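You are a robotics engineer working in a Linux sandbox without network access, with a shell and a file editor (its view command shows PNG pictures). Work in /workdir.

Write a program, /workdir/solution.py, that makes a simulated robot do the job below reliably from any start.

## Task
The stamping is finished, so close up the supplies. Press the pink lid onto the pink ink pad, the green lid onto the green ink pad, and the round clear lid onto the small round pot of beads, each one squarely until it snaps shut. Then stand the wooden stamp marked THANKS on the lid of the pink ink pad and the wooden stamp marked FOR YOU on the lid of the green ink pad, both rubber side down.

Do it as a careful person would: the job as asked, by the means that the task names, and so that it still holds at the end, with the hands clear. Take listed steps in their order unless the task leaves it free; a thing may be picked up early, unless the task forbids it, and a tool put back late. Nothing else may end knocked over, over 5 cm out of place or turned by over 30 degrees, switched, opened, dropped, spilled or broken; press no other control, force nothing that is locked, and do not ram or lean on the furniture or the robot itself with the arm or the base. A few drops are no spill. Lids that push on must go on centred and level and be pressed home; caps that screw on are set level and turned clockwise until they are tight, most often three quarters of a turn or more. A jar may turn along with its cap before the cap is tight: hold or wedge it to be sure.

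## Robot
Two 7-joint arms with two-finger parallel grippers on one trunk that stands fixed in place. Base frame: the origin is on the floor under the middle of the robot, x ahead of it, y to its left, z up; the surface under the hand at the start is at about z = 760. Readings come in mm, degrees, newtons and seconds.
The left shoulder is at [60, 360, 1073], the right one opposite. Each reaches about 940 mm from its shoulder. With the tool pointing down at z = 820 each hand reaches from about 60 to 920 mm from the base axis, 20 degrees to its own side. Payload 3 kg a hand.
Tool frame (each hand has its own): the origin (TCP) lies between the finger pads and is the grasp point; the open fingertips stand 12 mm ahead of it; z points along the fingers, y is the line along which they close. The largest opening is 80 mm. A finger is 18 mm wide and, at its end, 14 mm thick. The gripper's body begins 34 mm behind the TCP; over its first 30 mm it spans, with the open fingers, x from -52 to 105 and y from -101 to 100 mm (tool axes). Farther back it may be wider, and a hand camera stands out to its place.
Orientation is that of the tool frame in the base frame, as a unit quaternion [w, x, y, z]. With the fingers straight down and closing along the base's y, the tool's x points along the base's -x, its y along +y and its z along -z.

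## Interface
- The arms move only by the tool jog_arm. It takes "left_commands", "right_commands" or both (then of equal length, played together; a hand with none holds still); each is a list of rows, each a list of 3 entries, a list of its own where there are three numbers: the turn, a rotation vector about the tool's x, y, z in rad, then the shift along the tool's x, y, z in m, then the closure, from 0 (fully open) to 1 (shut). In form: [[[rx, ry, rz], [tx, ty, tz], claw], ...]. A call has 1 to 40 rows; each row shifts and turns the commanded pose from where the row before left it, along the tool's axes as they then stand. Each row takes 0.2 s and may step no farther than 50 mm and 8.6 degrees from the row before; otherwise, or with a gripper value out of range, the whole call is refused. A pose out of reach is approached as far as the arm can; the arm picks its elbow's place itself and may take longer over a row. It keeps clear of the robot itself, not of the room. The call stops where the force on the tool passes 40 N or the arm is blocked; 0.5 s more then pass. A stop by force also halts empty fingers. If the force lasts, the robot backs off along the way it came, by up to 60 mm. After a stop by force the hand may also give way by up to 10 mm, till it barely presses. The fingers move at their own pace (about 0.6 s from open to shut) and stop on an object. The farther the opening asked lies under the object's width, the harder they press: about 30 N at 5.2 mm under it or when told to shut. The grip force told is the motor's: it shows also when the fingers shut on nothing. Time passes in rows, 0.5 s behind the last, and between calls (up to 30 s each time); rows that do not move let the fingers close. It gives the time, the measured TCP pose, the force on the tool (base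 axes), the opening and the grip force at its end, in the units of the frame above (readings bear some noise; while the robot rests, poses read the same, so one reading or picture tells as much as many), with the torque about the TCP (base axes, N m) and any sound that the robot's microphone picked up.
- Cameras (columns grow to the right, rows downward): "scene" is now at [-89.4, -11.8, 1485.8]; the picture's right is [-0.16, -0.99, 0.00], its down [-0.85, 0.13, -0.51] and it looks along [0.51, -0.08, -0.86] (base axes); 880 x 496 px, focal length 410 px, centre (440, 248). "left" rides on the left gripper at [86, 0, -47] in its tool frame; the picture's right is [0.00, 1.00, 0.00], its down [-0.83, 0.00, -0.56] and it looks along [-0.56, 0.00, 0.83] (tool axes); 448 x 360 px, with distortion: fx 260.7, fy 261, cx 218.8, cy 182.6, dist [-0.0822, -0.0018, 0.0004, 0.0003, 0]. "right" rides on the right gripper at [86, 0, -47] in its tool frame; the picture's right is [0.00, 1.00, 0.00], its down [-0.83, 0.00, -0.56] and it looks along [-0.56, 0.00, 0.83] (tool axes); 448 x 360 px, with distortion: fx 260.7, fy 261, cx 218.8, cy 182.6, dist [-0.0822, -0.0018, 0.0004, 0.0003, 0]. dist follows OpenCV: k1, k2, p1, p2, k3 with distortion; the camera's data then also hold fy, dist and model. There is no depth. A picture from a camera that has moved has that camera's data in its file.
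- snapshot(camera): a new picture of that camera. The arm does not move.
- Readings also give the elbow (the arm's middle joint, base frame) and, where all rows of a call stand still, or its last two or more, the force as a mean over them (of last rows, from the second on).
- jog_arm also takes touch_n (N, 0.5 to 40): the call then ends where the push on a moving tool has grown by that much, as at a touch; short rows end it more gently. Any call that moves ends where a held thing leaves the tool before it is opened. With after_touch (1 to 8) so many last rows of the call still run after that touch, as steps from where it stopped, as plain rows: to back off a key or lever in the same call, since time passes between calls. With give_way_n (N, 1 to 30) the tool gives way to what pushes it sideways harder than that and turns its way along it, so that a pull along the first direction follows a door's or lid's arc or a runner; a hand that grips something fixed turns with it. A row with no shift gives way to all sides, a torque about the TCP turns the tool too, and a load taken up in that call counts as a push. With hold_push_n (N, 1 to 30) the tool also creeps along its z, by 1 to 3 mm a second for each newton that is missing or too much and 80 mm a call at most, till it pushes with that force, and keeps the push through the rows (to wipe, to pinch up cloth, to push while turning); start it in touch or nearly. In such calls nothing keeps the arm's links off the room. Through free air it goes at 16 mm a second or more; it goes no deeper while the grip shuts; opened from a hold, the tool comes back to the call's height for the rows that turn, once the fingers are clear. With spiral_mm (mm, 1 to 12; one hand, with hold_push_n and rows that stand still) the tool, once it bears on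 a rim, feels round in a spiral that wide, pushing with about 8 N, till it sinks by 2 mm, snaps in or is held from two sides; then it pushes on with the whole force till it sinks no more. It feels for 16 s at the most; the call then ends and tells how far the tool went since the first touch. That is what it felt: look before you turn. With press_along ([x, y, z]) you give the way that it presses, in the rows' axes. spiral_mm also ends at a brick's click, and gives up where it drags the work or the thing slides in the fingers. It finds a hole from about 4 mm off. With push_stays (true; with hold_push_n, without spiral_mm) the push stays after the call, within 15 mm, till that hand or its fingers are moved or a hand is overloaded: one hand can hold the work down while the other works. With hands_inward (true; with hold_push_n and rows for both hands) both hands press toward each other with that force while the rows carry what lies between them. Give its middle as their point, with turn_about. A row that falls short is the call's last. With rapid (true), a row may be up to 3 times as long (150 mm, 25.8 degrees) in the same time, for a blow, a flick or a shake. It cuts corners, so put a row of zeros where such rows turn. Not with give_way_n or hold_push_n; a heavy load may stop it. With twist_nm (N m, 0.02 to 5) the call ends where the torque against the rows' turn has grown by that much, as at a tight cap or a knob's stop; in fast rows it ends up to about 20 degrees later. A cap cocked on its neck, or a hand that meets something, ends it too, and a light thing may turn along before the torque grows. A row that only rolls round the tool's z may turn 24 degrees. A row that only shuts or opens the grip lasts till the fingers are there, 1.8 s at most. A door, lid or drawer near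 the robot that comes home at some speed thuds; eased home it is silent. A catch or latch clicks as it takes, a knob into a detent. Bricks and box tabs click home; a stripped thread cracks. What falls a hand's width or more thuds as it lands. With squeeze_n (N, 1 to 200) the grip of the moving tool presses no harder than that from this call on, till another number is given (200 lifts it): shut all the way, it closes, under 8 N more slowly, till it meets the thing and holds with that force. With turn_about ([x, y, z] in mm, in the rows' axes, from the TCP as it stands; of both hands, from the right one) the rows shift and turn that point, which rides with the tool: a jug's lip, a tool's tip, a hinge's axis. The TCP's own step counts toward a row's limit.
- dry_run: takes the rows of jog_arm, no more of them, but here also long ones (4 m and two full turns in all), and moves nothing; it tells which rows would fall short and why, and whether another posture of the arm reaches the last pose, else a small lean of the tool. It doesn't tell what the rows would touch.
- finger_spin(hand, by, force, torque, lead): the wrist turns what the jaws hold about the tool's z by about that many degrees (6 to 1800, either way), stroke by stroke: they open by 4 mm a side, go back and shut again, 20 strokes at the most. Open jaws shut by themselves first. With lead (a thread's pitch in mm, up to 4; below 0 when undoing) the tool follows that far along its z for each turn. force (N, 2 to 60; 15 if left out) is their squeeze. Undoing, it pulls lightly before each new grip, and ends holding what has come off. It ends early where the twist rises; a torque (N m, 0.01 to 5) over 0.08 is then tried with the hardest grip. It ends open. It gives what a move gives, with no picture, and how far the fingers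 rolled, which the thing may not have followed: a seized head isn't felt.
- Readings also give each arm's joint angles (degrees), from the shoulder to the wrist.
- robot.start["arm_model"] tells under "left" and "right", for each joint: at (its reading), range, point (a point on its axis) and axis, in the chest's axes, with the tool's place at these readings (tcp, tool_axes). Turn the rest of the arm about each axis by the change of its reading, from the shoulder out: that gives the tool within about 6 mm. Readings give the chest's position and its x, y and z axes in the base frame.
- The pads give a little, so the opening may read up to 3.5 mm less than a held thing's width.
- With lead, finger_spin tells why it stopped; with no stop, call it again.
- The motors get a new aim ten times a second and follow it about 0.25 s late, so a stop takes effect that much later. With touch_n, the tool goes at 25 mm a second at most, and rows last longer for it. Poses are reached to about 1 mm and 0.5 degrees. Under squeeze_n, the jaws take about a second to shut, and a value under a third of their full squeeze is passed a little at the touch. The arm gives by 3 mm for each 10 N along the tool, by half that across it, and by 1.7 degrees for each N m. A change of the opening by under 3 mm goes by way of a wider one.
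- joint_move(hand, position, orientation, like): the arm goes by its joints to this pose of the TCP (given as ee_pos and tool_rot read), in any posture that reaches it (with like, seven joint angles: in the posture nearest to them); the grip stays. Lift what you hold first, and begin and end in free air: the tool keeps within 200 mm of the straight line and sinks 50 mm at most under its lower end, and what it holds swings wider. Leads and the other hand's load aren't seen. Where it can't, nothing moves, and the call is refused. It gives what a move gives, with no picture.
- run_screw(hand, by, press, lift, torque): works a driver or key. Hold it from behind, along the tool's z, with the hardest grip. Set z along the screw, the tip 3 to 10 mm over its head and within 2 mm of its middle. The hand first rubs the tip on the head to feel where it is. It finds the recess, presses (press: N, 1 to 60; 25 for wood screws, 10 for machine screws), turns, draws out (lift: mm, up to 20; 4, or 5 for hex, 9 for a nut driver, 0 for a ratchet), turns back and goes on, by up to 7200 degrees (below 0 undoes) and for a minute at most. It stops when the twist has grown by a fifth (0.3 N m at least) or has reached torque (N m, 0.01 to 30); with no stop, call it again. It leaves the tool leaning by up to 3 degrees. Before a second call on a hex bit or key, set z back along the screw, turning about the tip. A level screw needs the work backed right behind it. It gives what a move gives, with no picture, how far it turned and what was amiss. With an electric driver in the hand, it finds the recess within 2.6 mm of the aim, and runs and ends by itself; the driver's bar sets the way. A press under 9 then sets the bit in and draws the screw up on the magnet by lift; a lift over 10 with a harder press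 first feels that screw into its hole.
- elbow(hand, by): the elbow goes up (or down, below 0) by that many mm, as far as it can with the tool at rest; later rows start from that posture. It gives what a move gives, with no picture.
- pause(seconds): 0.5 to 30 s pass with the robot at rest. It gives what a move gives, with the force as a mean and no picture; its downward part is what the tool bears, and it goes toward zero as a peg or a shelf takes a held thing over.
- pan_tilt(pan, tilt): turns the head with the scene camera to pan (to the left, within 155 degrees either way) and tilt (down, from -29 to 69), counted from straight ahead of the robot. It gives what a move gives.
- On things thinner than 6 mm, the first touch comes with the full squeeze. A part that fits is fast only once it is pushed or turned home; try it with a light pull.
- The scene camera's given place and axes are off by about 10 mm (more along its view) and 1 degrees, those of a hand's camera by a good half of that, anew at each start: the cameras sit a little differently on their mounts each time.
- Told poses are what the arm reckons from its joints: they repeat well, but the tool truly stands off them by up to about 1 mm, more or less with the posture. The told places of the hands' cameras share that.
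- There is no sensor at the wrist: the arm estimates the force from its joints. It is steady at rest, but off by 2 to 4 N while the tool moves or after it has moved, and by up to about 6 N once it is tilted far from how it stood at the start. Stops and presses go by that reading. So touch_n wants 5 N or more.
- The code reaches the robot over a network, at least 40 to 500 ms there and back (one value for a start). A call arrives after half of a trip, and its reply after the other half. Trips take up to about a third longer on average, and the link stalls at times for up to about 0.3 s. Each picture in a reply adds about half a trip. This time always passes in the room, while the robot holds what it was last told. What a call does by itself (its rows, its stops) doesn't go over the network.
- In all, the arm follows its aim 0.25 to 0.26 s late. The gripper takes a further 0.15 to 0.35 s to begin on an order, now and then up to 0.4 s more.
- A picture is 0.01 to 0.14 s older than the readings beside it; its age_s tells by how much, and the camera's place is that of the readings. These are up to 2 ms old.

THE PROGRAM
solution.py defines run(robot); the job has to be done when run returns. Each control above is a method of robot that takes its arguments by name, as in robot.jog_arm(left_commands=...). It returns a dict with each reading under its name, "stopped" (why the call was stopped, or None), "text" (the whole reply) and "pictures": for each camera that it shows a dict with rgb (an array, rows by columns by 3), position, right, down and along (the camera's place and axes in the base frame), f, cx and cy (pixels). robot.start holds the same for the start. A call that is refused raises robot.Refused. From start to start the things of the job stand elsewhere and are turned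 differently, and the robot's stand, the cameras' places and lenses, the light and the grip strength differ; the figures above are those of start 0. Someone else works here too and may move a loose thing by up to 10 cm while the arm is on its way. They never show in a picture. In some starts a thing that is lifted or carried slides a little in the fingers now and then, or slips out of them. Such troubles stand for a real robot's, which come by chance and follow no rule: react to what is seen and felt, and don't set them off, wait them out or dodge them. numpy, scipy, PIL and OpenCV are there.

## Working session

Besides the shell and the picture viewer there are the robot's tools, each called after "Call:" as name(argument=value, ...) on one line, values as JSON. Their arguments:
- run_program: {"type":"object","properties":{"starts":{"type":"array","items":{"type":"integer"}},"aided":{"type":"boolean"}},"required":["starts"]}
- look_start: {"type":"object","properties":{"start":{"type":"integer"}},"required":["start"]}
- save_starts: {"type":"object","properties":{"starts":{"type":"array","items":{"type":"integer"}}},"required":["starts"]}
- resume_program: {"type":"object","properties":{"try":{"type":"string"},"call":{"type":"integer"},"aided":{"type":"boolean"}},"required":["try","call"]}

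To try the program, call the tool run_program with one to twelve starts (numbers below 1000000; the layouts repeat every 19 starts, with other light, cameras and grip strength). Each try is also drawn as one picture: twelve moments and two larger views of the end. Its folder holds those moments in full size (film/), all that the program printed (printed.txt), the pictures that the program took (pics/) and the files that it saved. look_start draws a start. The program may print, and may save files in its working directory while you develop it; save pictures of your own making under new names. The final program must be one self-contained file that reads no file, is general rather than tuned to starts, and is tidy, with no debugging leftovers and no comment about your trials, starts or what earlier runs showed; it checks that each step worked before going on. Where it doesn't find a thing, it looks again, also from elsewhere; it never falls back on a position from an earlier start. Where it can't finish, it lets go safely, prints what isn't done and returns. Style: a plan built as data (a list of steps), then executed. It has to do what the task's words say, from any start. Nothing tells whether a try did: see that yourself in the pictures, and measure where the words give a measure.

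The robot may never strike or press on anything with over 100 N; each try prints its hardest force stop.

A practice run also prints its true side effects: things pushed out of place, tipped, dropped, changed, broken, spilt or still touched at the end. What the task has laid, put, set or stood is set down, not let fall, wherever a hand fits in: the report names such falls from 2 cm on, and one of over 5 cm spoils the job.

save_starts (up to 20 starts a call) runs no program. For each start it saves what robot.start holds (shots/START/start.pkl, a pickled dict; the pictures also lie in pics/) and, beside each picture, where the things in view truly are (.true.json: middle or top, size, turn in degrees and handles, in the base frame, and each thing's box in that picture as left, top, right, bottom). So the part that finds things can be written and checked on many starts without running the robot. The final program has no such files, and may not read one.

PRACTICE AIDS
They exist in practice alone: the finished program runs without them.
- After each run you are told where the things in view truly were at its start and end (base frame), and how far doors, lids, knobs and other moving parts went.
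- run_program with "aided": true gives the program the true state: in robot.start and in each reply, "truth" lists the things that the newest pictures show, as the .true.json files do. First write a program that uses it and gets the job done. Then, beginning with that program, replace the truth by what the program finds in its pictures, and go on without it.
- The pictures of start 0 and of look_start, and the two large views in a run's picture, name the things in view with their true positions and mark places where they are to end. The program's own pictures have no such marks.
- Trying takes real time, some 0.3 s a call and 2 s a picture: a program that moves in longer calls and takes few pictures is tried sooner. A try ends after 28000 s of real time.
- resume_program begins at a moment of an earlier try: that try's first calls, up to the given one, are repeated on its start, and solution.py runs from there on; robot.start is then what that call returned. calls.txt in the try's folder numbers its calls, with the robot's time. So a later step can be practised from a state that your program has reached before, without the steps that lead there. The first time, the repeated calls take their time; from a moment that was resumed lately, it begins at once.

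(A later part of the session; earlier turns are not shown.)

Call:
run_program(starts=[1,2,3,4,5,6,7,8,9,10,13,11], aided=true)

```text
start 1: the program ran to its end; ended at 545 s after 227 calls; force stops 0; side effects: none; picture: runs/007_start1/film.png
truly, at the start (base frame, mm): ink pad middle [631.0, 72.0, 767.0], turned 76.0 degrees; ink pad middle [581.0, -132.0, 767.0], turned 172.0 degrees; bead pot middle [568.0, 277.0, 773.0], turned 141.0 degrees; rubber stamp middle [459.0, -288.0, 773.0], turned 11.0 degrees; ink pad lid middle [480.0, 50.0, 764.0], turned -90.0 degrees; rubber stamp middle [595.0, -413.0, 773.0], turned 9.0 degrees; ink pad lid middle [480.0, -110.0, 764.0], turned -90.0 degrees; bead pot lid middle [477.0, 200.0, 763.0], turned -90.0 degrees; powdered tag middle [705.0, -375.0, 761.0], turned -85.0 degrees; peach paper sheet middle [745.0, -150.0, 760.0], its own corners [[667.0, -48.0, 761.0], [675.0, -258.0, 760.0], [823.0, -252.0, 760.0], [815.0, -42.0, 760.0]], 100% lying open; bone folder middle [779.0, 144.0, 768.0], turned -148.0 degrees; glue stick middle [890.0, -280.0, 808.0], turned -90.0 degrees; ball stylus middle [809.0, 118.0, 770.0], turned -164.0 degrees; flowered gift box lid middle [739.0, 338.0, 784.0], turned to -0.0 degrees (shut 0.0, open 135.0); flowered gift box middle [741.0, 338.0, 774.0], turned -79.0 degrees; heat tile middle [750.0, -510.0, 763.0], turned -90.0 degrees
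truly, at the end (base frame, mm): ink pad middle [633.0, 73.0, 767.0], turned 76.0 degrees; ink pad middle [580.0, -132.0, 767.0], turned 172.0 degrees; bead pot middle [568.0, 276.0, 773.0], turned 141.0 degrees; rubber stamp middle [631.0, 74.0, 790.0], turned 75.0 degrees; ink pad lid middle [633.0, 73.0, 773.0], turned -105.0 degrees; rubber stamp middle [581.0, -131.0, 790.0], turned -8.0 degrees; ink pad lid middle [580.0, -132.0, 773.0], turned 172.0 degrees; chipboard tag middle [715.0, 650.0, 761.0], turned -82.0 degrees; heat tile middle [750.0, -510.0, 763.0], turned -90.0 degrees; bead pot lid middle [566.0, 275.0, 784.0], turned -60.0 degrees
truly, parts that move: flowered gift box lid turns from 0 (shut) to 135 (open) degrees: -0 at the start, -0 to -0 on the way, -0 at the end; top small drawer cabinet drawer slides from 0 (shut) to 315 (open) mm: 0 at the start, 0 to 0 on the way, 0 at the end; second small drawer cabinet drawer slides from 0 (shut) to 315 (open) mm: 0 at the start, 0 to 0 on the way, 0 at the end; third small drawer cabinet drawer slides from 0 (shut) to 315 (open) mm: 0 at the start, 0 to 0 on the way, 0 at the end
FOR YOU stamp: the FOR YOU stamp is no longer where it was
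All three lids are shut and both stamps stand on their pads.

start 2: the program ran to its end; ended at 623 s after 256 calls; force stops 0; side effects: none; picture: runs/007_start2/film.png
truly, at the start (base frame, mm): ink pad middle [634.0, 42.0, 767.0], turned -19.0 degrees; ink pad middle [539.0, -295.0, 767.0], turned 29.0 degrees; bead pot middle [673.0, 160.0, 773.0], turned -47.0 degrees; rubber stamp middle [682.0, -374.0, 773.0], turned 169.0 degrees; ink pad lid middle [530.0, 0.0, 764.0], turned -90.0 degrees; rubber stamp middle [664.0, -252.0, 773.0], turned -176.0 degrees; ink pad lid middle [530.0, -160.0, 764.0], turned -90.0 degrees; bead pot lid middle [527.0, 150.0, 763.0], turned -90.0 degrees; flowered gift box lid middle [789.0, 287.0, 784.0], turned to -0.0 degrees (shut 0.0, open 135.0); flowered gift box middle [791.0, 288.0, 774.0], turned -79.0 degrees; bone folder middle [829.0, 93.0, 768.0], turned -148.0 degrees; grid pad middle [870.0, 202.0, 762.0], turned -90.0 degrees; ball stylus middle [859.0, 68.0, 770.0], turned -164.0 degrees; paper piercer middle [882.0, 234.0, 770.0], turned -64.0 degrees; ribbon middle [850.0, 337.0, 771.0], its own corners [[820.0, 352.0, 776.0], [820.0, 352.0, 767.0], [831.0, 307.0, 767.0], [830.0, 307.0, 776.0]], 13% lying open; peach ribbon spool middle [852.0, 337.0, 771.0], turned -90.0 degrees
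truly, at the end (base frame, mm): ink pad middle [634.0, 42.0, 767.0], turned -19.0 degrees; ink pad middle [539.0, -295.0, 767.0], turned 29.0 degrees; bead pot middle [675.0, 159.0, 773.0], turned -47.0 degrees; rubber stamp middle [632.0, 43.0, 790.0], turned 160.0 degrees; ink pad lid middle [634.0, 42.0, 773.0], turned -19.0 degrees; rubber stamp middle [539.0, -296.0, 790.0], turned -150.0 degrees; ink pad lid middle [539.0, -295.0, 773.0], turned -150.0 degrees; chipboard tag middle [765.0, 600.0, 761.0], turned -82.0 degrees
truly, parts that move: flowered gift box lid turns from 0 (shut) to 135 (open) degrees: -0 at the start, -0 to -0 on the way, -0 at the end; top small drawer cabinet drawer slides from 0 (shut) to 315 (open) mm: 0 at the start, 0 to 0 on the way, 0 at the end; second small drawer cabinet drawer slides from 0 (shut) to 315 (open) mm: 0 at the start, 0 to 0 on the way, 0 at the end; lilac gift box lid turns from 0 (shut) to 135 (open) degrees: -0 at the start, -0 to -0 on the way, -0 at the end; third small drawer cabinet drawer slides from 0 (shut) to 315 (open) mm: 0 at the start, 0 to 0 on the way, 0 at the end
All three lids are shut and both stamps stand on their pads.

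start 3: the program ran to its end; ended at 3988 s after 1244 calls; force stops 0; side effects: thanks stamp tipped; for you stamp tipped; picture: runs/007_start3/film.png
truly, at the start (base frame, mm): ink pad middle [599.0, 228.0, 767.0], turned 145.0 degrees; ink pad middle [448.0, -191.0, 767.0], turned -73.0 degrees; bead pot middle [557.0, 416.0, 773.0], turned -35.0 degrees; rubber stamp middle [579.0, -158.0, 773.0], turned 110.0 degrees; ink pad lid middle [480.0, 100.0, 764.0], turned -90.0 degrees; rubber stamp middle [567.0, -293.0, 773.0], turned -167.0 degrees; ink pad lid middle [480.0, -60.0, 764.0], turned -90.0 degrees; bead pot lid middle [477.0, 250.0, 763.0], turned -90.0 degrees; peach paper sheet middle [745.0, -100.0, 760.0], its own corners [[667.0, 2.0, 761.0], [675.0, -208.0, 760.0], [823.0, -202.0, 760.0], [815.0, 8.0, 760.0]], 100% lying open; flowered gift box lid middle [739.0, 388.0, 784.0], turned to -0.0 degrees (shut 0.0, open 135.0); powdered tag middle [705.0, -325.0, 761.0], turned -85.0 degrees; glue stick middle [890.0, -230.0, 808.0], turned -90.0 degrees; flowered gift box middle [741.0, 388.0, 774.0], turned -79.0 degrees; bone folder middle [779.0, 194.0, 768.0], turned -148.0 degrees; ribbon middle [800.0, 437.0, 771.0], its own corners [[770.0, 452.0, 776.0], [770.0, 452.0, 767.0], [781.0, 407.0, 767.0], [780.0, 407.0, 776.0]], 13% lying open; peach ribbon spool middle [802.0, 437.0, 771.0], turned -90.0 degrees
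truly, at the end (base frame, mm): ink pad middle [598.0, 228.0, 767.0], turned 145.0 degrees; ink pad middle [449.0, -191.0, 767.0], turned -73.0 degrees; bead pot middle [557.0, 415.0, 773.0], turned -33.0 degrees; rubber stamp middle [622.0, -156.0, 774.0], turned 100.0 degrees; ink pad lid middle [598.0, 228.0, 773.0], turned -35.0 degrees; rubber stamp middle [556.0, -289.0, 774.0], turned -150.0 degrees; ink pad lid middle [449.0, -191.0, 773.0], turned -72.0 degrees; bead pot lid middle [557.0, 412.0, 784.0], turned 1.0 degrees; chipboard tag middle [715.0, 700.0, 761.0], turned -82.0 degrees
truly, parts that move: flowered gift box lid turns from 0 (shut) to 135 (open) degrees: -0 at the start, -0 to -0 on the way, -0 at the end; top small drawer cabinet drawer slides from 0 (shut) to 315 (open) mm: 0 at the start, 0 to 0 on the way, 0 at the end; second small drawer cabinet drawer slides from 0 (shut) to 315 (open) mm: 0 at the start, 0 to 0 on the way, 0 at the end
THANKS stamp: it slipped out of the fingers
THANKS stamp: the THANKS stamp is nowhere to be seen
THANKS stamp: the THANKS stamp is nowhere to be seen
THANKS stamp: the THANKS stamp is nowhere to be seen
THANKS stamp: the THANKS stamp is nowhere to be seen
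THANKS stamp: the THANKS stamp is nowhere to be seen
THANKS stamp: the THANKS stamp is nowhere to be seen
THANKS stamp: the THANKS stamp is nowhere to be seen
FOR YOU stamp: it slipped out of the fingers
FOR YOU stamp: the FOR YOU stamp is nowhere to be seen
FOR YOU stamp: the FOR YOU stamp is nowhere to be seen
FOR YOU stamp: the FOR YOU stamp is nowhere to be seen
FOR YOU stamp: the FOR YOU stamp is nowhere to be seen
FOR YOU stamp: the FOR YOU stamp is nowhere to be seen
FOR YOU stamp: the FOR YOU stamp is nowhere to be seen
FOR YOU stamp: the FOR YOU stamp is nowhere to be seen
THANKS stamp: the THANKS stamp is nowhere to be seen
THANKS stamp: the THANKS stamp is nowhere to be seen
THANKS stamp: the THANKS stamp is nowhere to be seen
THANKS stamp: the THANKS stamp is nowhere to be seen
THANKS stamp: the THANKS stamp is nowhere to be seen
THANKS stamp: the THANKS stamp is nowhere to be seen
THANKS stamp: the THANKS stamp is nowhere to be seen
THANKS stamp: the THANKS stamp is nowhere to be seen
FOR YOU stamp: the FOR YOU stamp is nowhere to be seen
FOR YOU stamp: the FOR YOU stamp is nowhere to be seen
FOR YOU stamp: the FOR YOU stamp is nowhere to be seen
FOR YOU stamp: the FOR YOU stamp is nowhere to be seen
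FOR YOU stamp: the FOR YOU stamp is nowhere to be seen
FOR YOU stamp: the FOR YOU stamp is nowhere to be seen
FOR YOU stamp: the FOR YOU stamp is nowhere to be seen
FOR YOU stamp: the FOR YOU stamp is nowhere to be seen
Not done: the THANKS stamp is not on the pink lid.
Not done: the FOR YOU stamp is not on the green lid.

start 4: the program ran to its end; ended at 484 s after 212 calls; force stops 0; side effects: none; picture: runs/007_start4/film.png
truly, at the start (base frame, mm): ink pad middle [569.0, 108.0, 767.0], turned -93.0 degrees; ink pad middle [541.0, -17.0, 767.0], turned 180.0 degrees; bead pot middle [572.0, 326.0, 773.0], turned 122.0 degrees; rubber stamp middle [371.0, -147.0, 773.0], turned 56.0 degrees; ink pad lid middle [430.0, 100.0, 764.0], turned -90.0 degrees; rubber stamp middle [440.0, -420.0, 773.0], turned 160.0 degrees; ink pad lid middle [430.0, -60.0, 764.0], turned -90.0 degrees; flowered gift box lid middle [689.0, 388.0, 784.0], turned to -0.0 degrees (shut 0.0, open 135.0); powdered tag middle [655.0, -325.0, 761.0], turned -85.0 degrees; flowered gift box middle [691.0, 388.0, 774.0], turned -79.0 degrees; glue stick middle [840.0, -230.0, 808.0], turned -90.0 degrees; peach paper sheet middle [695.0, -100.0, 760.0], its own corners [[617.0, 2.0, 761.0], [625.0, -208.0, 760.0], [773.0, -202.0, 760.0], [765.0, 7.0, 760.0]], 100% lying open; grid pad middle [770.0, 302.0, 762.0], turned -90.0 degrees; bone folder middle [729.0, 193.0, 768.0], turned -148.0 degrees; paper piercer middle [782.0, 334.0, 770.0], turned -64.0 degrees; ribbon middle [750.0, 437.0, 771.0], its own corners [[720.0, 452.0, 776.0], [720.0, 452.0, 767.0], [731.0, 407.0, 767.0], [730.0, 407.0, 776.0]], 13% lying open
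truly, at the end (base frame, mm): ink pad middle [570.0, 107.0, 767.0], turned -93.0 degrees; ink pad middle [541.0, -17.0, 767.0], turned 180.0 degrees; bead pot middle [570.0, 322.0, 773.0], turned 122.0 degrees; rubber stamp middle [571.0, 108.0, 790.0], turned 87.0 degrees; ink pad lid middle [570.0, 107.0, 773.0], turned -93.0 degrees; rubber stamp middle [541.0, -17.0, 790.0], turned 179.0 degrees; ink pad lid middle [541.0, -17.0, 773.0], turned 180.0 degrees; chipboard tag middle [665.0, 700.0, 761.0], turned -82.0 degrees; bead pot lid middle [570.0, 319.0, 784.0], turned 0.0 degrees; heat tile middle [700.0, -460.0, 763.0], turned -90.0 degrees; chipboard tag middle [740.0, 710.0, 761.0], turned -96.0 degrees; flowered gift box lid middle [689.0, 388.0, 784.0], turned to -0.0 degrees (shut 0.0, open 135.0); flowered gift box middle [691.0, 388.0, 774.0], turned -79.0 degrees
truly, parts that move: flowered gift box lid turns from 0 (shut) to 135 (open) degrees: -0 at the start, -0 to -0 on the way, -0 at the end; top small drawer cabinet drawer slides from 0 (shut) to 315 (open) mm: 0 at the start, 0 to 0 on the way, 0 at the end; second small drawer cabinet drawer slides from 0 (shut) to 315 (open) mm: 0 at the start, 0 to 0 on the way, 0 at the end
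All three lids are shut and both stamps stand on their pads.

start 5: the program ran to its end; ended at 500 s after 217 calls; force stops 0; side effects: none; picture: runs/007_start5/film.png
truly, at the start (base frame, mm): ink pad middle [526.0, 124.0, 767.0], turned -82.0 degrees; ink pad middle [545.0, -10.0, 767.0], turned 171.0 degrees; bead pot middle [580.0, 273.0, 773.0], turned 15.0 degrees; rubber stamp middle [515.0, -381.0, 773.0], turned -18.0 degrees; ink pad lid middle [430.0, 100.0, 764.0], turned -90.0 degrees; rubber stamp middle [575.0, -285.0, 773.0], turned 63.0 degrees; ink pad lid middle [430.0, -60.0, 764.0], turned -90.0 degrees; powdered tag middle [655.0, -325.0, 761.0], turned -85.0 degrees; heat tile middle [700.0, -460.0, 763.0], turned -90.0 degrees; peach paper sheet middle [695.0, -100.0, 760.0], its own corners [[617.0, 2.0, 761.0], [625.0, -208.0, 760.0], [773.0, -202.0, 760.0], [765.0, 8.0, 760.0]], 100% lying open; glue stick middle [840.0, -230.0, 808.0], turned -90.0 degrees; bead pot lid middle [427.0, 250.0, 763.0], turned -90.0 degrees; flowered gift box lid middle [689.0, 388.0, 784.0], turned to -0.0 degrees (shut 0.0, open 135.0); bone folder middle [729.0, 194.0, 768.0], turned -148.0 degrees; flowered gift box middle [691.0, 388.0, 774.0], turned -79.0 degrees; ball stylus middle [759.0, 168.0, 770.0], turned -164.0 degrees
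truly, at the end (base frame, mm): ink pad middle [525.0, 124.0, 767.0], turned -82.0 degrees; ink pad middle [545.0, -10.0, 767.0], turned 171.0 degrees; bead pot middle [579.0, 273.0, 773.0], turned 15.0 degrees; rubber stamp middle [526.0, 124.0, 790.0], turned 98.0 degrees; ink pad lid middle [525.0, 124.0, 773.0], turned -82.0 degrees; rubber stamp middle [546.0, -11.0, 790.0], turned 172.0 degrees; ink pad lid middle [545.0, -10.0, 773.0], turned -8.0 degrees; chipboard tag middle [665.0, 700.0, 761.0], turned -82.0 degrees; heat tile middle [700.0, -460.0, 763.0], turned -90.0 degrees; chipboard tag middle [740.0, 710.0, 761.0], turned -96.0 degrees; flowered gift box lid middle [689.0, 388.0, 784.0], turned to -0.0 degrees (shut 0.0, open 135.0); flowered gift box middle [691.0, 388.0, 774.0], turned -79.0 degrees; bead pot lid middle [577.0, 272.0, 784.0], turned -60.0 degrees
truly, parts that move: flowered gift box lid turns from 0 (shut) to 135 (open) degrees: -0 at the start, -0 to -0 on the way, -0 at the end; top small drawer cabinet drawer slides from 0 (shut) to 315 (open) mm: 0 at the start, 0 to 0 on the way, 0 at the end; second small drawer cabinet drawer slides from 0 (shut) to 315 (open) mm: 0 at the start, 0 to 0 on the way, 0 at the end
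All three lids are shut and both stamps stand on their pads.

start 6: the program ran to its end; ended at 3860 s after 1192 calls; force stops 0; side effects: thanks stamp tipped; picture: runs/007_start6/film.png
truly, at the start (base frame, mm): ink pad middle [480.0, 281.0, 767.0], turned -4.0 degrees; ink pad middle [533.0, -80.0, 767.0], turned -177.0 degrees; bead pot middle [527.0, 419.0, 773.0], turned -139.0 degrees; rubber stamp middle [511.0, -445.0, 773.0], turned -85.0 degrees; ink pad lid middle [430.0, 50.0, 764.0], turned -90.0 degrees; rubber stamp middle [480.0, -224.0, 773.0], turned 135.0 degrees; ink pad lid middle [430.0, -110.0, 764.0], turned -90.0 degrees; peach paper sheet middle [695.0, -150.0, 760.0], its own corners [[617.0, -48.0, 761.0], [625.0, -258.0, 760.0], [773.0, -252.0, 760.0], [765.0, -42.0, 760.0]], 100% lying open; flowered gift box lid middle [689.0, 338.0, 784.0], turned to -0.0 degrees (shut 0.0, open 135.0); bone folder middle [729.0, 144.0, 768.0], turned -148.0 degrees; flowered gift box middle [691.0, 338.0, 774.0], turned -79.0 degrees; powdered tag middle [655.0, -375.0, 761.0], turned -85.0 degrees; glue stick middle [840.0, -280.0, 808.0], turned -90.0 degrees; grid pad middle [770.0, 252.0, 762.0], turned -90.0 degrees; ball stylus middle [759.0, 118.0, 770.0], turned -164.0 degrees; paper piercer middle [782.0, 284.0, 770.0], turned -64.0 degrees
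truly, at the end (base frame, mm): ink pad middle [480.0, 281.0, 767.0], turned -4.0 degrees; ink pad middle [533.0, -80.0, 767.0], turned -177.0 degrees; bead pot middle [527.0, 418.0, 773.0], turned -138.0 degrees; rubber stamp middle [467.0, -359.0, 774.0], turned -63.0 degrees; ink pad lid middle [480.0, 281.0, 773.0], turned -4.0 degrees; rubber stamp middle [532.0, -79.0, 790.0], turned -177.0 degrees; ink pad lid middle [533.0, -80.0, 773.0], turned -178.0 degrees; bead pot lid middle [527.0, 415.0, 784.0], turned 0.0 degrees; chipboard tag middle [665.0, 650.0, 761.0], turned -82.0 degrees; heat tile middle [700.0, -510.0, 763.0], turned -90.0 degrees; chipboard tag middle [740.0, 660.0, 761.0], turned -96.0 degrees; powdered tag middle [655.0, -375.0, 761.0], turned -85.0 degrees
truly, parts that move: flowered gift box lid turns from 0 (shut) to 135 (open) degrees: -0 at the start, -0 to -0 on the way, -0 at the end; top small drawer cabinet drawer slides from 0 (shut) to 315 (open) mm: 0 at the start, 0 to 0 on the way, 0 at the end; second small drawer cabinet drawer slides from 0 (shut) to 315 (open) mm: 0 at the start, 0 to 0 on the way, 0 at the end
THANKS stamp: it slipped out of the fingers
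THANKS stamp: it slipped out of the fingers
THANKS stamp: the THANKS stamp is nowhere to be seen
THANKS stamp: the THANKS stamp is nowhere to be seen
THANKS stamp: the THANKS stamp is nowhere to be seen
THANKS stamp: the THANKS stamp is nowhere to be seen
THANKS stamp: the THANKS stamp is nowhere to be seen
THANKS stamp: the THANKS stamp is nowhere to be seen
THANKS stamp: the THANKS stamp is nowhere to be seen
THANKS stamp: the THANKS stamp is nowhere to be seen
THANKS stamp: the THANKS stamp is nowhere to be seen
THANKS stamp: the THANKS stamp is nowhere to be seen
THANKS stamp: the THANKS stamp is nowhere to be seen
THANKS stamp: the THANKS stamp is nowhere to be seen
THANKS stamp: the THANKS stamp is nowhere to be seen
THANKS stamp: the THANKS stamp is nowhere to be seen
Not done: the THANKS stamp is not on the pink lid.

start 7: the program ran to its end; ended at 4148 s after 1237 calls; force stops 2, the hardest at 54 N; side effects: none; picture: runs/007_start7/film.png
truly, at the start (base frame, mm): ink pad middle [622.0, 79.0, 767.0], turned -54.0 degrees; ink pad middle [583.0, -80.0, 767.0], turned 62.0 degrees; bead pot middle [551.0, 355.0, 773.0], turned -66.0 degrees; rubber stamp middle [549.0, -278.0, 773.0], turned 99.0 degrees; ink pad lid middle [480.0, 50.0, 764.0], turned -90.0 degrees; rubber stamp middle [491.0, -449.0, 773.0], turned 169.0 degrees; ink pad lid middle [480.0, -110.0, 764.0], turned -90.0 degrees; bone folder middle [779.0, 143.0, 768.0], turned -148.0 degrees; flowered gift box lid middle [739.0, 338.0, 784.0], turned to -0.0 degrees (shut 0.0, open 135.0); flowered gift box middle [741.0, 338.0, 774.0], turned -79.0 degrees; ball stylus middle [809.0, 118.0, 770.0], turned -164.0 degrees; grid pad middle [820.0, 252.0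, 762.0], turned -90.0 degrees; bead pot lid middle [477.0, 200.0, 763.0], turned -90.0 degrees; paper piercer middle [832.0, 284.0, 770.0], turned -64.0 degrees; finished gift middle [896.0, 208.0, 782.0], turned -132.0 degrees; ribbon middle [800.0, 387.0, 771.0], its own corners [[770.0, 402.0, 776.0], [770.0, 402.0, 767.0], [781.0, 357.0, 767.0], [780.0, 357.0, 776.0]], 13% lying open
truly, at the end (base frame, mm): ink pad middle [622.0, 79.0, 767.0], turned -54.0 degrees; ink pad middle [573.0, -61.0, 767.0], turned 60.0 degrees; bead pot middle [552.0, 354.0, 773.0], turned -66.0 degrees; rubber stamp middle [621.0, 80.0, 790.0], turned 126.0 degrees; ink pad lid middle [622.0, 79.0, 773.0], turned -54.0 degrees; rubber stamp middle [491.0, -449.0, 773.0], turned 169.0 degrees; ink pad lid middle [534.0, -70.0, 772.0], turned -77.0 degrees; bead pot lid middle [552.0, 351.0, 784.0], turned 1.0 degrees; chipboard tag middle [715.0, 650.0, 761.0], turned -82.0 degrees; heat tile middle [750.0, -510.0, 763.0], turned -90.0 degrees
truly, parts that move: flowered gift box lid turns from 0 (shut) to 135 (open) degrees: -0 at the start, -0 to -0 on the way, -0 at the end; top small drawer cabinet drawer slides from 0 (shut) to 315 (open) mm: 0 at the start, 0 to 0 on the way, 0 at the end; second small drawer cabinet drawer slides from 0 (shut) to 315 (open) mm: 0 at the start, 0 to 0 on the way, 0 at the end
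green lid: it slipped out of the fingers
green lid: the fingers did not close on the green lid
green lid: the green lid is nowhere to be seen
green lid: the green lid is nowhere to be seen
green lid: the green lid is nowhere to be seen
green lid: the green lid is nowhere to be seen
green lid: the green lid is nowhere to be seen
green lid: the green lid is nowhere to be seen
THANKS stamp: the right arm does not reach [604. 108. 820.]
THANKS stamp: the right arm does not reach [604. 108. 819.]
THANKS stamp: the right arm does not reach [604. 108. 819.]
THANKS stamp: it slipped out of the fingers
THANKS stamp: the right arm does not reach [604. 108. 821.]
THANKS stamp: it slipped out of the fingers
FOR YOU stamp: the green lid is nowhere to be seen
FOR YOU stamp: the green lid is nowhere to be seen
FOR YOU stamp: the green lid is nowhere to be seen
FOR YOU stamp: the green lid is nowhere to be seen
FOR YOU stamp: the green lid is nowhere to be seen
FOR YOU stamp: the green lid is nowhere to be seen
FOR YOU stamp: the green lid is nowhere to be seen
FOR YOU stamp: the green lid is nowhere to be seen
green lid: the green lid is nowhere to be seen
green lid: the green lid is nowhere to be seen
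green lid: the green lid is nowhere to be seen
green lid: the green lid is nowhere to be seen
green lid: the green lid is nowhere to be seen
green lid: the green lid is nowhere to be seen
green lid: the green lid is nowhere to be seen
green lid: the green lid is nowhere to be seen
FOR YOU stamp: the green lid is nowhere to be seen
FOR YOU stamp: the green lid is nowhere to be seen
FOR YOU stamp: the green lid is nowhere to be seen
FOR YOU stamp: the green lid is nowhere to be seen
FOR YOU stamp: the green lid is nowhere to be seen
FOR YOU stamp: the green lid is nowhere to be seen
FOR YOU stamp: the green lid is nowhere to be seen
FOR YOU stamp: the green lid is nowhere to be seen
Not done: the green lid is not on the green pad.
Not done: the FOR YOU stamp is not on the green lid.

start 8: the program ran to its end; ended at 5882 s after 1909 calls; force stops 0; side effects: none; picture: runs/007_start8/film.png
truly, at the start (base frame, mm): ink pad middle [520.0, 37.0, 767.0], turned 62.0 degrees; ink pad middle [431.0, -272.0, 767.0], turned -77.0 degrees; bead pot middle [560.0, 455.0, 773.0], turned -36.0 degrees; rubber stamp middle [536.0, -305.0, 773.0], turned -101.0 degrees; ink pad lid middle [430.0, 100.0, 764.0], turned -90.0 degrees; rubber stamp middle [540.0, -159.0, 773.0], turned -164.0 degrees; ink pad lid middle [430.0, -60.0, 764.0], turned -90.0 degrees; bone folder middle [729.0, 193.0, 768.0], turned -148.0 degrees; flowered gift box lid middle [689.0, 388.0, 784.0], turned to -0.0 degrees (shut 0.0, open 135.0); ball stylus middle [759.0, 168.0, 770.0], turned -164.0 degrees; flowered gift box middle [691.0, 388.0, 774.0], turned -79.0 degrees; grid pad middle [770.0, 302.0, 762.0], turned -90.0 degrees; bead pot lid middle [427.0,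 250.0, 763.0], turned -90.0 degrees; paper piercer middle [782.0, 334.0, 770.0], turned -64.0 degrees; powdered tag middle [655.0, -325.0, 761.0], turned -85.0 degrees; finished gift middle [846.0, 258.0, 782.0], turned -132.0 degrees
truly, at the end (base frame, mm): ink pad middle [520.0, 37.0, 767.0], turned 62.0 degrees; ink pad middle [431.0, -272.0, 767.0], turned -77.0 degrees; bead pot middle [560.0, 455.0, 773.0], turned -36.0 degrees; rubber stamp middle [536.0, -305.0, 773.0], turned -101.0 degrees; ink pad lid middle [514.0, 78.0, 774.0], turned -118.0 degrees; rubber stamp middle [540.0, -159.0, 773.0], turned -164.0 degrees; ink pad lid middle [422.0, -232.0, 774.0], turned -78.0 degrees; bead pot lid middle [557.0, 453.0, 784.0], turned -58.0 degrees; chipboard tag middle [665.0, 700.0, 761.0], turned -82.0 degrees; heat tile middle [700.0, -460.0, 763.0], turned -90.0 degrees; chipboard tag middle [740.0, 710.0, 761.0], turned -96.0 degrees; flowered gift box lid middle [689.0, 388.0, 784.0], turned to -0.0 degrees (shut 0.0, open 135.0); flowered gift box middle [691.0, 388.0, 774.0], turned -79.0 degrees
truly, parts that move: flowered gift box lid turns from 0 (shut) to 135 (open) degrees: -0 at the start, -0 to -0 on the way, -0 at the end; top small drawer cabinet drawer slides from 0 (shut) to 315 (open) mm: 0 at the start, 0 to 0 on the way, 0 at the end; second small drawer cabinet drawer slides from 0 (shut) to 315 (open) mm: 0 at the start, 0 to 0 on the way, 0 at the end
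e to be seen
THANKS stamp: the pink lid is nowhere to be seen
THANKS stamp: the pink lid is nowhere to be seen
THANKS stamp: the pink lid is nowhere to be seen
THANKS stamp: the pink lid is nowhere to be seen
THANKS stamp: the pink lid is nowhere to be seen
THANKS stamp: the pink lid is nowhere to be seen
THANKS stamp: the pink lid is nowhere to be seen
FOR YOU stamp: the green lid is nowhere to be seen
FOR YOU stamp: the green lid is nowhere to be seen
FOR YOU stamp: the green lid is nowhere to be seen
FOR YOU stamp: the green lid is nowhere to be seen
FOR YOU stamp: the green lid is nowhere to be seen
FOR YOU stamp: the green lid is nowhere to be seen
FOR YOU stamp: the green lid is nowhere to be seen
FOR YOU stamp: the green lid is nowhere to be seen
pink lid: the pink lid is nowhere to be seen
pink lid: the pink lid is nowhere to be seen
pink lid: the pink lid is nowhere to be seen
pink lid: the pink lid is nowhere to be seen
pink lid: the pink lid is nowhere to be seen
pink lid: the pink lid is nowhere to be seen
pink lid: the pink lid is nowhere to be seen
pink lid: the pink lid is nowhere to be seen
green lid: the green lid is nowhere to be seen
green lid: the green lid is nowhere to be seen
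green lid: the green lid is nowhere to be seen
green lid: the green lid is nowhere to be seen
green lid: the green lid is nowhere to be seen
green lid: the green lid is nowhere to be seen
green lid: the green lid is nowhere to be seen
green lid: the green lid is nowhere to be seen
THANKS stamp: the pink lid is nowhere to be seen
THANKS stamp: the pink lid is nowhere to be seen
THANKS stamp: the pink lid is nowhere to be seen
THANKS stamp: the pink lid is nowhere to be seen
THANKS stamp: the pink lid is nowhere to be seen
THANKS stamp: the pink lid is nowhere to be seen
THANKS stamp: the pink lid is nowhere to be seen
THANKS stamp: the pink lid is nowhere to be seen
FOR YOU stamp: the green lid is nowhere to be seen
FOR YOU stamp: the green lid is nowhere to be seen
FOR YOU stamp: the green lid is nowhere to be seen
FOR YOU stamp: the green lid is nowhere to be seen
FOR YOU stamp: the green lid is nowhere to be seen
FOR YOU stamp: the green lid is nowhere to be seen
FOR YOU stamp: the green lid is nowhere to be seen
FOR YOU stamp: the green lid is nowhere to be seen
Not done: the pink lid is not on the pink pad.
Not done: the green lid is not on the green pad.
Not done: the THANKS stamp is not on the pink lid.
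Not done: the FOR YOU stamp is not on the green lid.

start 9: the program ran to its end; ended at 592 s after 245 calls; force stops 0; side effects: none; picture: runs/007_start9/film.png
truly, at the start (base frame, mm): ink pad middle [576.0, 15.0, 767.0], turned -34.0 degrees; ink pad middle [547.0, -270.0, 767.0], turned 110.0 degrees; bead pot middle [586.0, 171.0, 773.0], turned -109.0 degrees; rubber stamp middle [634.0, -292.0, 773.0], turned -130.0 degrees; ink pad lid middle [480.0, 0.0, 764.0], turned -90.0 degrees; rubber stamp middle [515.0, -515.0, 773.0], turned -108.0 degrees; ink pad lid middle [480.0, -160.0, 764.0], turned -90.0 degrees; bead pot lid middle [477.0, 150.0, 763.0], turned -90.0 degrees; bone folder middle [779.0, 93.0, 768.0], turned -148.0 degrees; flowered gift box lid middle [739.0, 288.0, 784.0], turned to -0.0 degrees (shut 0.0, open 135.0); powdered tag middle [705.0, -425.0, 761.0], turned -85.0 degrees; ball stylus middle [809.0, 68.0, 770.0], turned -164.0 degrees; flowered gift box middle [741.0, 288.0, 774.0], turned -79.0 degrees; grid pad middle [820.0, 202.0, 762.0], turned -90.0 degrees; paper piercer middle [832.0, 234.0, 770.0], turned -64.0 degrees; tape runner middle [885.0, 22.0, 773.0], turned 6.0 degrees
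truly, at the end (base frame, mm): ink pad middle [592.0, 83.0, 767.0], turned -33.0 degrees; ink pad middle [546.0, -270.0, 767.0], turned 110.0 degrees; bead pot middle [586.0, 170.0, 773.0], turned -108.0 degrees; rubber stamp middle [592.0, 84.0, 790.0], turned -32.0 degrees; ink pad lid middle [592.0, 83.0, 773.0], turned -32.0 degrees; rubber stamp middle [547.0, -269.0, 790.0], turned -70.0 degrees; ink pad lid middle [546.0, -270.0, 773.0], turned -70.0 degrees; chipboard tag middle [715.0, 600.0, 761.0], turned -82.0 degrees; heat tile middle [750.0, -560.0, 763.0], turned -90.0 degrees; powdered tag middle [705.0, -425.0, 761.0], turned -85.0 degrees
truly, parts that move: flowered gift box lid turns from 0 (shut) to 135 (open) degrees: -0 at the start, -0 to -0 on the way, -0 at the end; top small drawer cabinet drawer slides from 0 (shut) to 315 (open) mm: 0 at the start, 0 to 0 on the way, 0 at the end; second small drawer cabinet drawer slides from 0 (shut) to 315 (open) mm: 0 at the start, 0 to 0 on the way, 0 at the end; third small drawer cabinet drawer slides from 0 (shut) to 315 (open) mm: 0 at the start, 0 to 0 on the way, 0 at the end
pink lid: the pink pad is no longer where it was
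All three lids are shut and both stamps stand on their pads.

start 10: the program ran to its end; ended at 509 s after 258 calls; force stops 0; side effects: none; picture: runs/007_start10/film.png
truly, at the start (base frame, mm): ink pad middle [578.0, 74.0, 767.0], turned 150.0 degrees; ink pad middle [615.0, -296.0, 767.0], turned -96.0 degrees; bead pot middle [614.0, 360.0, 773.0], turned 109.0 degrees; rubber stamp middle [415.0, -238.0, 773.0], turned -90.0 degrees; ink pad lid middle [480.0, 50.0, 764.0], turned -90.0 degrees; rubber stamp middle [424.0, -464.0, 773.0], turned -44.0 degrees; ink pad lid middle [480.0, -110.0, 764.0], turned -90.0 degrees; bead pot lid middle [477.0, 200.0, 763.0], turned -90.0 degrees; bone folder middle [779.0, 143.0, 768.0], turned -148.0 degrees; flowered gift box lid middle [739.0, 338.0, 784.0], turned to -0.0 degrees (shut 0.0, open 135.0); powdered tag middle [705.0, -375.0, 761.0], turned -85.0 degrees; ball stylus middle [809.0, 118.0, 770.0], turned -164.0 degrees; flowered gift box middle [741.0, 338.0, 774.0], turned -79.0 degrees; grid pad middle [820.0, 252.0, 762.0], turned -90.0 degrees; paper piercer middle [832.0, 284.0, 770.0], turned -64.0 degrees; peach paper sheet middle [745.0, -150.0, 760.0], its own corners [[667.0, -48.0, 761.0], [675.0, -258.0, 760.0], [823.0, -253.0, 760.0], [815.0, -43.0, 760.0]], 100% lying open
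truly, at the end (base frame, mm): ink pad middle [577.0, 74.0, 767.0], turned 150.0 degrees; ink pad middle [614.0, -296.0, 767.0], turned -96.0 degrees; bead pot middle [615.0, 360.0, 773.0], turned 110.0 degrees; rubber stamp middle [576.0, 75.0, 790.0], turned -30.0 degrees; ink pad lid middle [577.0, 74.0, 773.0], turned -30.0 degrees; rubber stamp middle [615.0, -298.0, 790.0], turned 83.0 degrees; ink pad lid middle [614.0, -296.0, 773.0], turned -97.0 degrees; chipboard tag middle [715.0, 650.0, 761.0], turned -82.0 degrees; bead pot lid middle [615.0, 357.0, 784.0], turned 0.0 degrees; heat tile middle [750.0, -510.0, 763.0], turned -90.0 degrees
truly, parts that move: flowered gift box lid turns from 0 (shut) to 135 (open) degrees: -0 at the start, -0 to -0 on the way, -0 at the end; top small drawer cabinet drawer slides from 0 (shut) to 315 (open) mm: 0 at the start, 0 to 0 on the way, 0 at the end; second small drawer cabinet drawer slides from 0 (shut) to 315 (open) mm: 0 at the start, 0 to 0 on the way, 0 at the end; third small drawer cabinet drawer slides from 0 (shut) to 315 (open) mm: 0 at the start, 0 to 0 on the way, 0 at the end
FOR YOU stamp: it slipped out of the fingers
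FOR YOU stamp: it slipped out of the fingers
All three lids are shut and both stamps stand on their pads.

start 13: the program ran to its end; ended at 3333 s after 1053 calls; force stops 0; side effects: thanks stamp tipped; picture: runs/007_start13/film.png
truly, at the start (base frame, mm): ink pad middle [664.0, 289.0, 767.0], turned 79.0 degrees; ink pad middle [608.0, -322.0, 767.0], turned 158.0 degrees; bead pot middle [514.0, 403.0, 773.0], turned -84.0 degrees; rubber stamp middle [664.0, -168.0, 773.0], turned -6.0 degrees; ink pad lid middle [530.0, 50.0, 764.0], turned -90.0 degrees; rubber stamp middle [681.0, -226.0, 773.0], turned -118.0 degrees; ink pad lid middle [530.0, -110.0, 764.0], turned -90.0 degrees; bead pot lid middle [527.0, 200.0, 763.0], turned -90.0 degrees; peach paper sheet middle [795.0, -150.0, 760.0], its own corners [[717.0, -48.0, 761.0], [725.0, -258.0, 760.0], [873.0, -253.0, 760.0], [865.0, -43.0, 760.0]], 100% lying open; powdered tag middle [755.0, -375.0, 761.0], turned -85.0 degrees; flowered gift box lid middle [789.0, 337.0, 784.0], turned to -0.0 degrees (shut 0.0, open 135.0); flowered gift box middle [791.0, 338.0, 774.0], turned -79.0 degrees; glue stick middle [940.0, -280.0, 808.0], turned -90.0 degrees; bone folder middle [829.0, 143.0, 768.0], turned -148.0 degrees; grid pad middle [870.0, 252.0, 762.0], turned -90.0 degrees; ribbon middle [850.0, 387.0, 771.0], its own corners [[820.0, 402.0, 776.0], [820.0, 402.0, 767.0], [831.0, 357.0, 767.0], [830.0, 357.0, 776.0]], 13% lying open
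truly, at the end (base frame, mm): ink pad middle [608.0, -321.0, 767.0], turned 159.0 degrees; bead pot middle [514.0, 402.0, 773.0], turned -82.0 degrees; rubber stamp middle [627.0, 67.0, 774.0], turned 19.0 degrees; ink pad lid middle [665.0, 289.0, 773.0], turned -101.0 degrees; rubber stamp middle [607.0, -323.0, 790.0], turned 158.0 degrees; ink pad lid middle [608.0, -321.0, 773.0], turned 159.0 degrees; bead pot lid middle [514.0, 399.0, 784.0], turned 1.0 degrees; chipboard tag middle [765.0, 650.0, 761.0], turned -82.0 degrees
truly, parts that move: flowered gift box lid turns from 0 (shut) to 135 (open) degrees: -0 at the start, -0 to -0 on the way, -0 at the end; top small drawer cabinet drawer slides from 0 (shut) to 315 (open) mm: 0 at the start, 0 to 0 on the way, 0 at the end; second small drawer cabinet drawer slides from 0 (shut) to 315 (open) mm: 0 at the start, 0 to 0 on the way, 0 at the end; third small drawer cabinet drawer slides from 0 (shut) to 315 (open) mm: 0 at the start, 0 to 0 on the way, 0 at the end
THANKS stamp: it slipped out of the fingers
THANKS stamp: the THANKS stamp is nowhere to be seen
THANKS stamp: the THANKS stamp is nowhere to be seen
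THANKS stamp: the THANKS stamp is nowhere to be seen
THANKS stamp: the THANKS stamp is nowhere to be seen
THANKS stamp: the THANKS stamp is nowhere to be seen
THANKS stamp: the THANKS stamp is nowhere to be seen
THANKS stamp: the THANKS stamp is nowhere to be seen
THANKS stamp: the THANKS stamp is nowhere to be seen
THANKS stamp: the THANKS stamp is nowhere to be seen
THANKS stamp: the THANKS stamp is nowhere to be seen
THANKS stamp: the THANKS stamp is nowhere to be seen
THANKS stamp: the THANKS stamp is nowhere to be seen
THANKS stamp: the THANKS stamp is nowhere to be seen
THANKS stamp: the THANKS stamp is nowhere to be seen
Not done: the THANKS stamp is not on the pink lid.

start 11: the program ran to its end; ended at 490 s after 220 calls; force stops 0; side effects: none; picture: runs/007_start11/film.png
truly, at the start (base frame, mm): ink pad middle [603.0, -9.0, 767.0], turned 161.0 degrees; ink pad middle [611.0, -152.0, 767.0], turned 100.0 degrees; bead pot middle [611.0, 112.0, 773.0], turned 56.0 degrees; rubber stamp middle [613.0, -363.0, 773.0], turned -129.0 degrees; ink pad lid middle [480.0, 50.0, 764.0], turned -90.0 degrees; rubber stamp middle [546.0, -433.0, 773.0], turned -157.0 degrees; ink pad lid middle [480.0, -110.0, 764.0], turned -90.0 degrees; bead pot lid middle [477.0, 200.0, 763.0], turned -90.0 degrees; flowered gift box lid middle [739.0, 338.0, 784.0], turned to -0.0 degrees (shut 0.0, open 135.0); bone folder middle [779.0, 144.0, 768.0], turned -148.0 degrees; powdered tag middle [705.0, -375.0, 761.0], turned -85.0 degrees; flowered gift box middle [741.0, 338.0, 774.0], turned -79.0 degrees; peach paper sheet middle [745.0, -150.0, 760.0], its own corners [[667.0, -48.0, 761.0], [675.0, -258.0, 760.0], [823.0, -252.0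, 760.0], [815.0, -42.0, 760.0]], 100% lying open; ball stylus middle [809.0, 118.0, 770.0], turned -164.0 degrees; grid pad middle [820.0, 252.0, 762.0], turned -90.0 degrees; paper piercer middle [832.0, 284.0, 770.0], turned -64.0 degrees
truly, at the end (base frame, mm): ink pad middle [603.0, -9.0, 767.0], turned 161.0 degrees; ink pad middle [611.0, -152.0, 767.0], turned 100.0 degrees; bead pot middle [612.0, 113.0, 773.0], turned 56.0 degrees; rubber stamp middle [604.0, -10.0, 790.0], turned -19.0 degrees; ink pad lid middle [603.0, -9.0, 773.0], turned -19.0 degrees; rubber stamp middle [612.0, -153.0, 790.0], turned -79.0 degrees; ink pad lid middle [611.0, -152.0, 773.0], turned -79.0 degrees; chipboard tag middle [715.0, 650.0, 761.0], turned -82.0 degrees; heat tile middle [750.0, -510.0, 763.0], turned -90.0 degrees
truly, parts that move: flowered gift box lid turns from 0 (shut) to 135 (open) degrees: -0 at the start, -0 to -0 on the way, -0 at the end; top small drawer cabinet drawer slides from 0 (shut) to 315 (open) mm: 0 at the start, 0 to 0 on the way, 0 at the end; second small drawer cabinet drawer slides from 0 (shut) to 315 (open) mm: 0 at the start, 0 to 0 on the way, 0 at the end; lilac gift box lid turns from 0 (shut) to 135 (open) degrees: -0 at the start, -0 to -0 on the way, -0 at the end; third small drawer cabinet drawer slides from 0 (shut) to 315 (open) mm: 0 at the start, 0 to 0 on the way, 0 at the end
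green lid: the green lid is no longer where it was
All three lids are shut and both stamps stand on their pads.
```

```bash
cd /workdir; for s in 3 6 7 8 10 13; do echo == $s; grep -B3 "slipped" runs/007_start$s/log.txt | cut -c1-150 | grep -v "^--" | grep "picked\|#\|slipped"; done; for s in 1 2 3 4 5 6 7 8 9 10 11 13; do echo -n "$s: "; grep -c picked runs/007_start$s/log.txt; done
```

```text
== 3
   #147 l [578.2, -157.8, 779.1] F [0.4, -0.1, -0.5] w 42.5 8  
   #148 l [578.2, -157.9, 776.5] F [0.2, 0.3, 0.1] w 42.5 7  
 picked [ 578.3 -157.9  776.5] 27.7 held [-0.1  0.  16.5] seen None
THANKS stamp: it slipped out of the fingers
   #577 r [567.3, -293.3, 777.1] F [0.0, 1.1, 3.4] w 32.4 7  
 picked [ 567.3 -293.3  777.2] 27.7 held [ 0.5  0.  17.2] seen None
   #580 r [504.8, -222.8, 830.7] F [-0.3, 1.0, 1.1] w 0.0 None the held thing left the tool; the commanded pose is now the  
FOR YOU stamp: it slipped out of the fingers
== 6
   #149 r [510.2, -445.6, 778.8] F [-0.4, 0.6, 1.7] w 42.4 7  
 picked [ 510.2 -445.7  778.8] 27.6 held [-0.5  0.  18.8] seen None
   #152 r [499.9, -326.9, 820.9] F [-0.4, 0.1, 2.1] w 0.0 None the held thing left the tool; the commanded pose is now the  
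THANKS stamp: it slipped out of the fingers
   #174 r [506.8, -408.9, 779.2] F [-1.0, 2.9, 2.1] w 42.0 7  
 picked [ 506.8 -409.   779.2] 27.6 held [ 0.1  0.  19.2] seen None
   #177 r [494.1, -270.0, 822.4] F [0.2, 1.5, 2.3] w 0.0 None the held thing left the tool; the commanded pose is now the  
THANKS stamp: it slipped out of the fingers
== 7
 picked [ 480.5 -109.4  773.1] 59.4 held [ 0.   0.  13.1] seen [ 0.3  0.1 13. ]
   #90 r [603.1, -51.8, 818.0] F [-1.9, 2.2, -1.2] w 0.0 None the held thing left the tool; the commanded pose is now the  
green lid: it slipped out of the fingers
   #418 r [549.6, -278.2, 778.2] F [-2.5, 0.5, 0.2] w 41.8 7  
 picked [ 549.6 -278.2  778.2] 27.7 held [ 0.1  0.  18.2] seen None
   #421 r [566.0, -164.0, 820.3] F [-1.6, 1.9, -0.3] w 0.0 None the held thing left the tool; the commanded pose is now the  
THANKS stamp: it slipped out of the fingers
   #472 r [553.9, -246.6, 778.4] F [-2.9, -0.2, 0.6] w 41.8 7  
 picked [ 553.9 -246.6  778.5] 27.7 held [-0.6  0.  18.5] seen None
   #475 r [573.2, -109.7, 819.6] F [-1.2, 2.1, 0.4] w 0.0 None the held thing left the tool; the commanded pose is now the  
THANKS stamp: it slipped out of the fingers
== 8
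 picked [429.9 100.2 773.1] 59.4 held [ 0.5  0.  13.1] seen [ 0.7  0.3 13.1]
   #61 r [533.6, 64.0, 817.7] F [-0.2, 0.0, 0.7] w 0.0 None the held thing left the tool; the commanded pose is now the  
pink lid: it slipped out of the fingers
 picked [429.5 -60.4 773.2] 59.4 held [-0.2  0.  13.2] seen [ 0.1  0.2 13. ]
   #268 r [425.0, -203.1, 817.4] F [-0.7, -0.8, -0.6] w 0.0 None the held thing left the tool; the commanded pose is now the  
green lid: it slipped out of the fingers
 picked [ 427.7 -121.4  773.5] 59.4 held [ 0.5  0.  13.5] seen [ 0.7  0.2 13.1]
   #289 r [423.7, -241.1, 817.8] F [-1.0, 1.7, 0.1] w 0.0 None the held thing left the tool; the commanded pose is now the  
green lid: it slipped out of the fingers
== 10
   #179 r [425.7, -464.7, 778.3] F [-1.2, -0.3, 0.6] w 42.3 7  
 picked [ 425.7 -464.7  778.3] 27.6 held [ 0.8  0.  18.3] seen None
   #182 r [494.3, -391.8, 819.7] F [-1.2, -1.5, -0.4] w 0.0 None the held thing left the tool; the commanded pose is now the  
FOR YOU stamp: it slipped out of the fingers
   #202 r [450.3, -437.6, 778.2] F [-1.0, 0.5, -0.3] w 42.0 7  
 picked [ 450.3 -437.6  778.1] 27.6 held [ 0.2  0.  18.1] seen None
   #205 r [584.5, -296.7, 818.4] F [-1.2, 0.0, -0.6] w 0.0 None the held thing left the tool; the commanded pose is now the  
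FOR YOU stamp: it slipped out of the fingers
== 13
   #177 l [630.8, -57.8, 778.0] F [0.4, -0.1, 1.4] w 42.1 7  
 picked [630.8 -57.7 778.3] 27.7 held [ 0.5  0.  18.3] seen None
   #180 l [645.5, 90.1, 820.2] F [1.0, -0.3, 0.2] w 0.0 None the held thing left the tool; the commanded pose is now the  
THANKS stamp: it slipped out of the fingers
1: 5
2: 5
3: 5
4: 5
5: 5
6: 6
7: 10
8: 4
9: 6
10: 7
11: 5
13: 6
```

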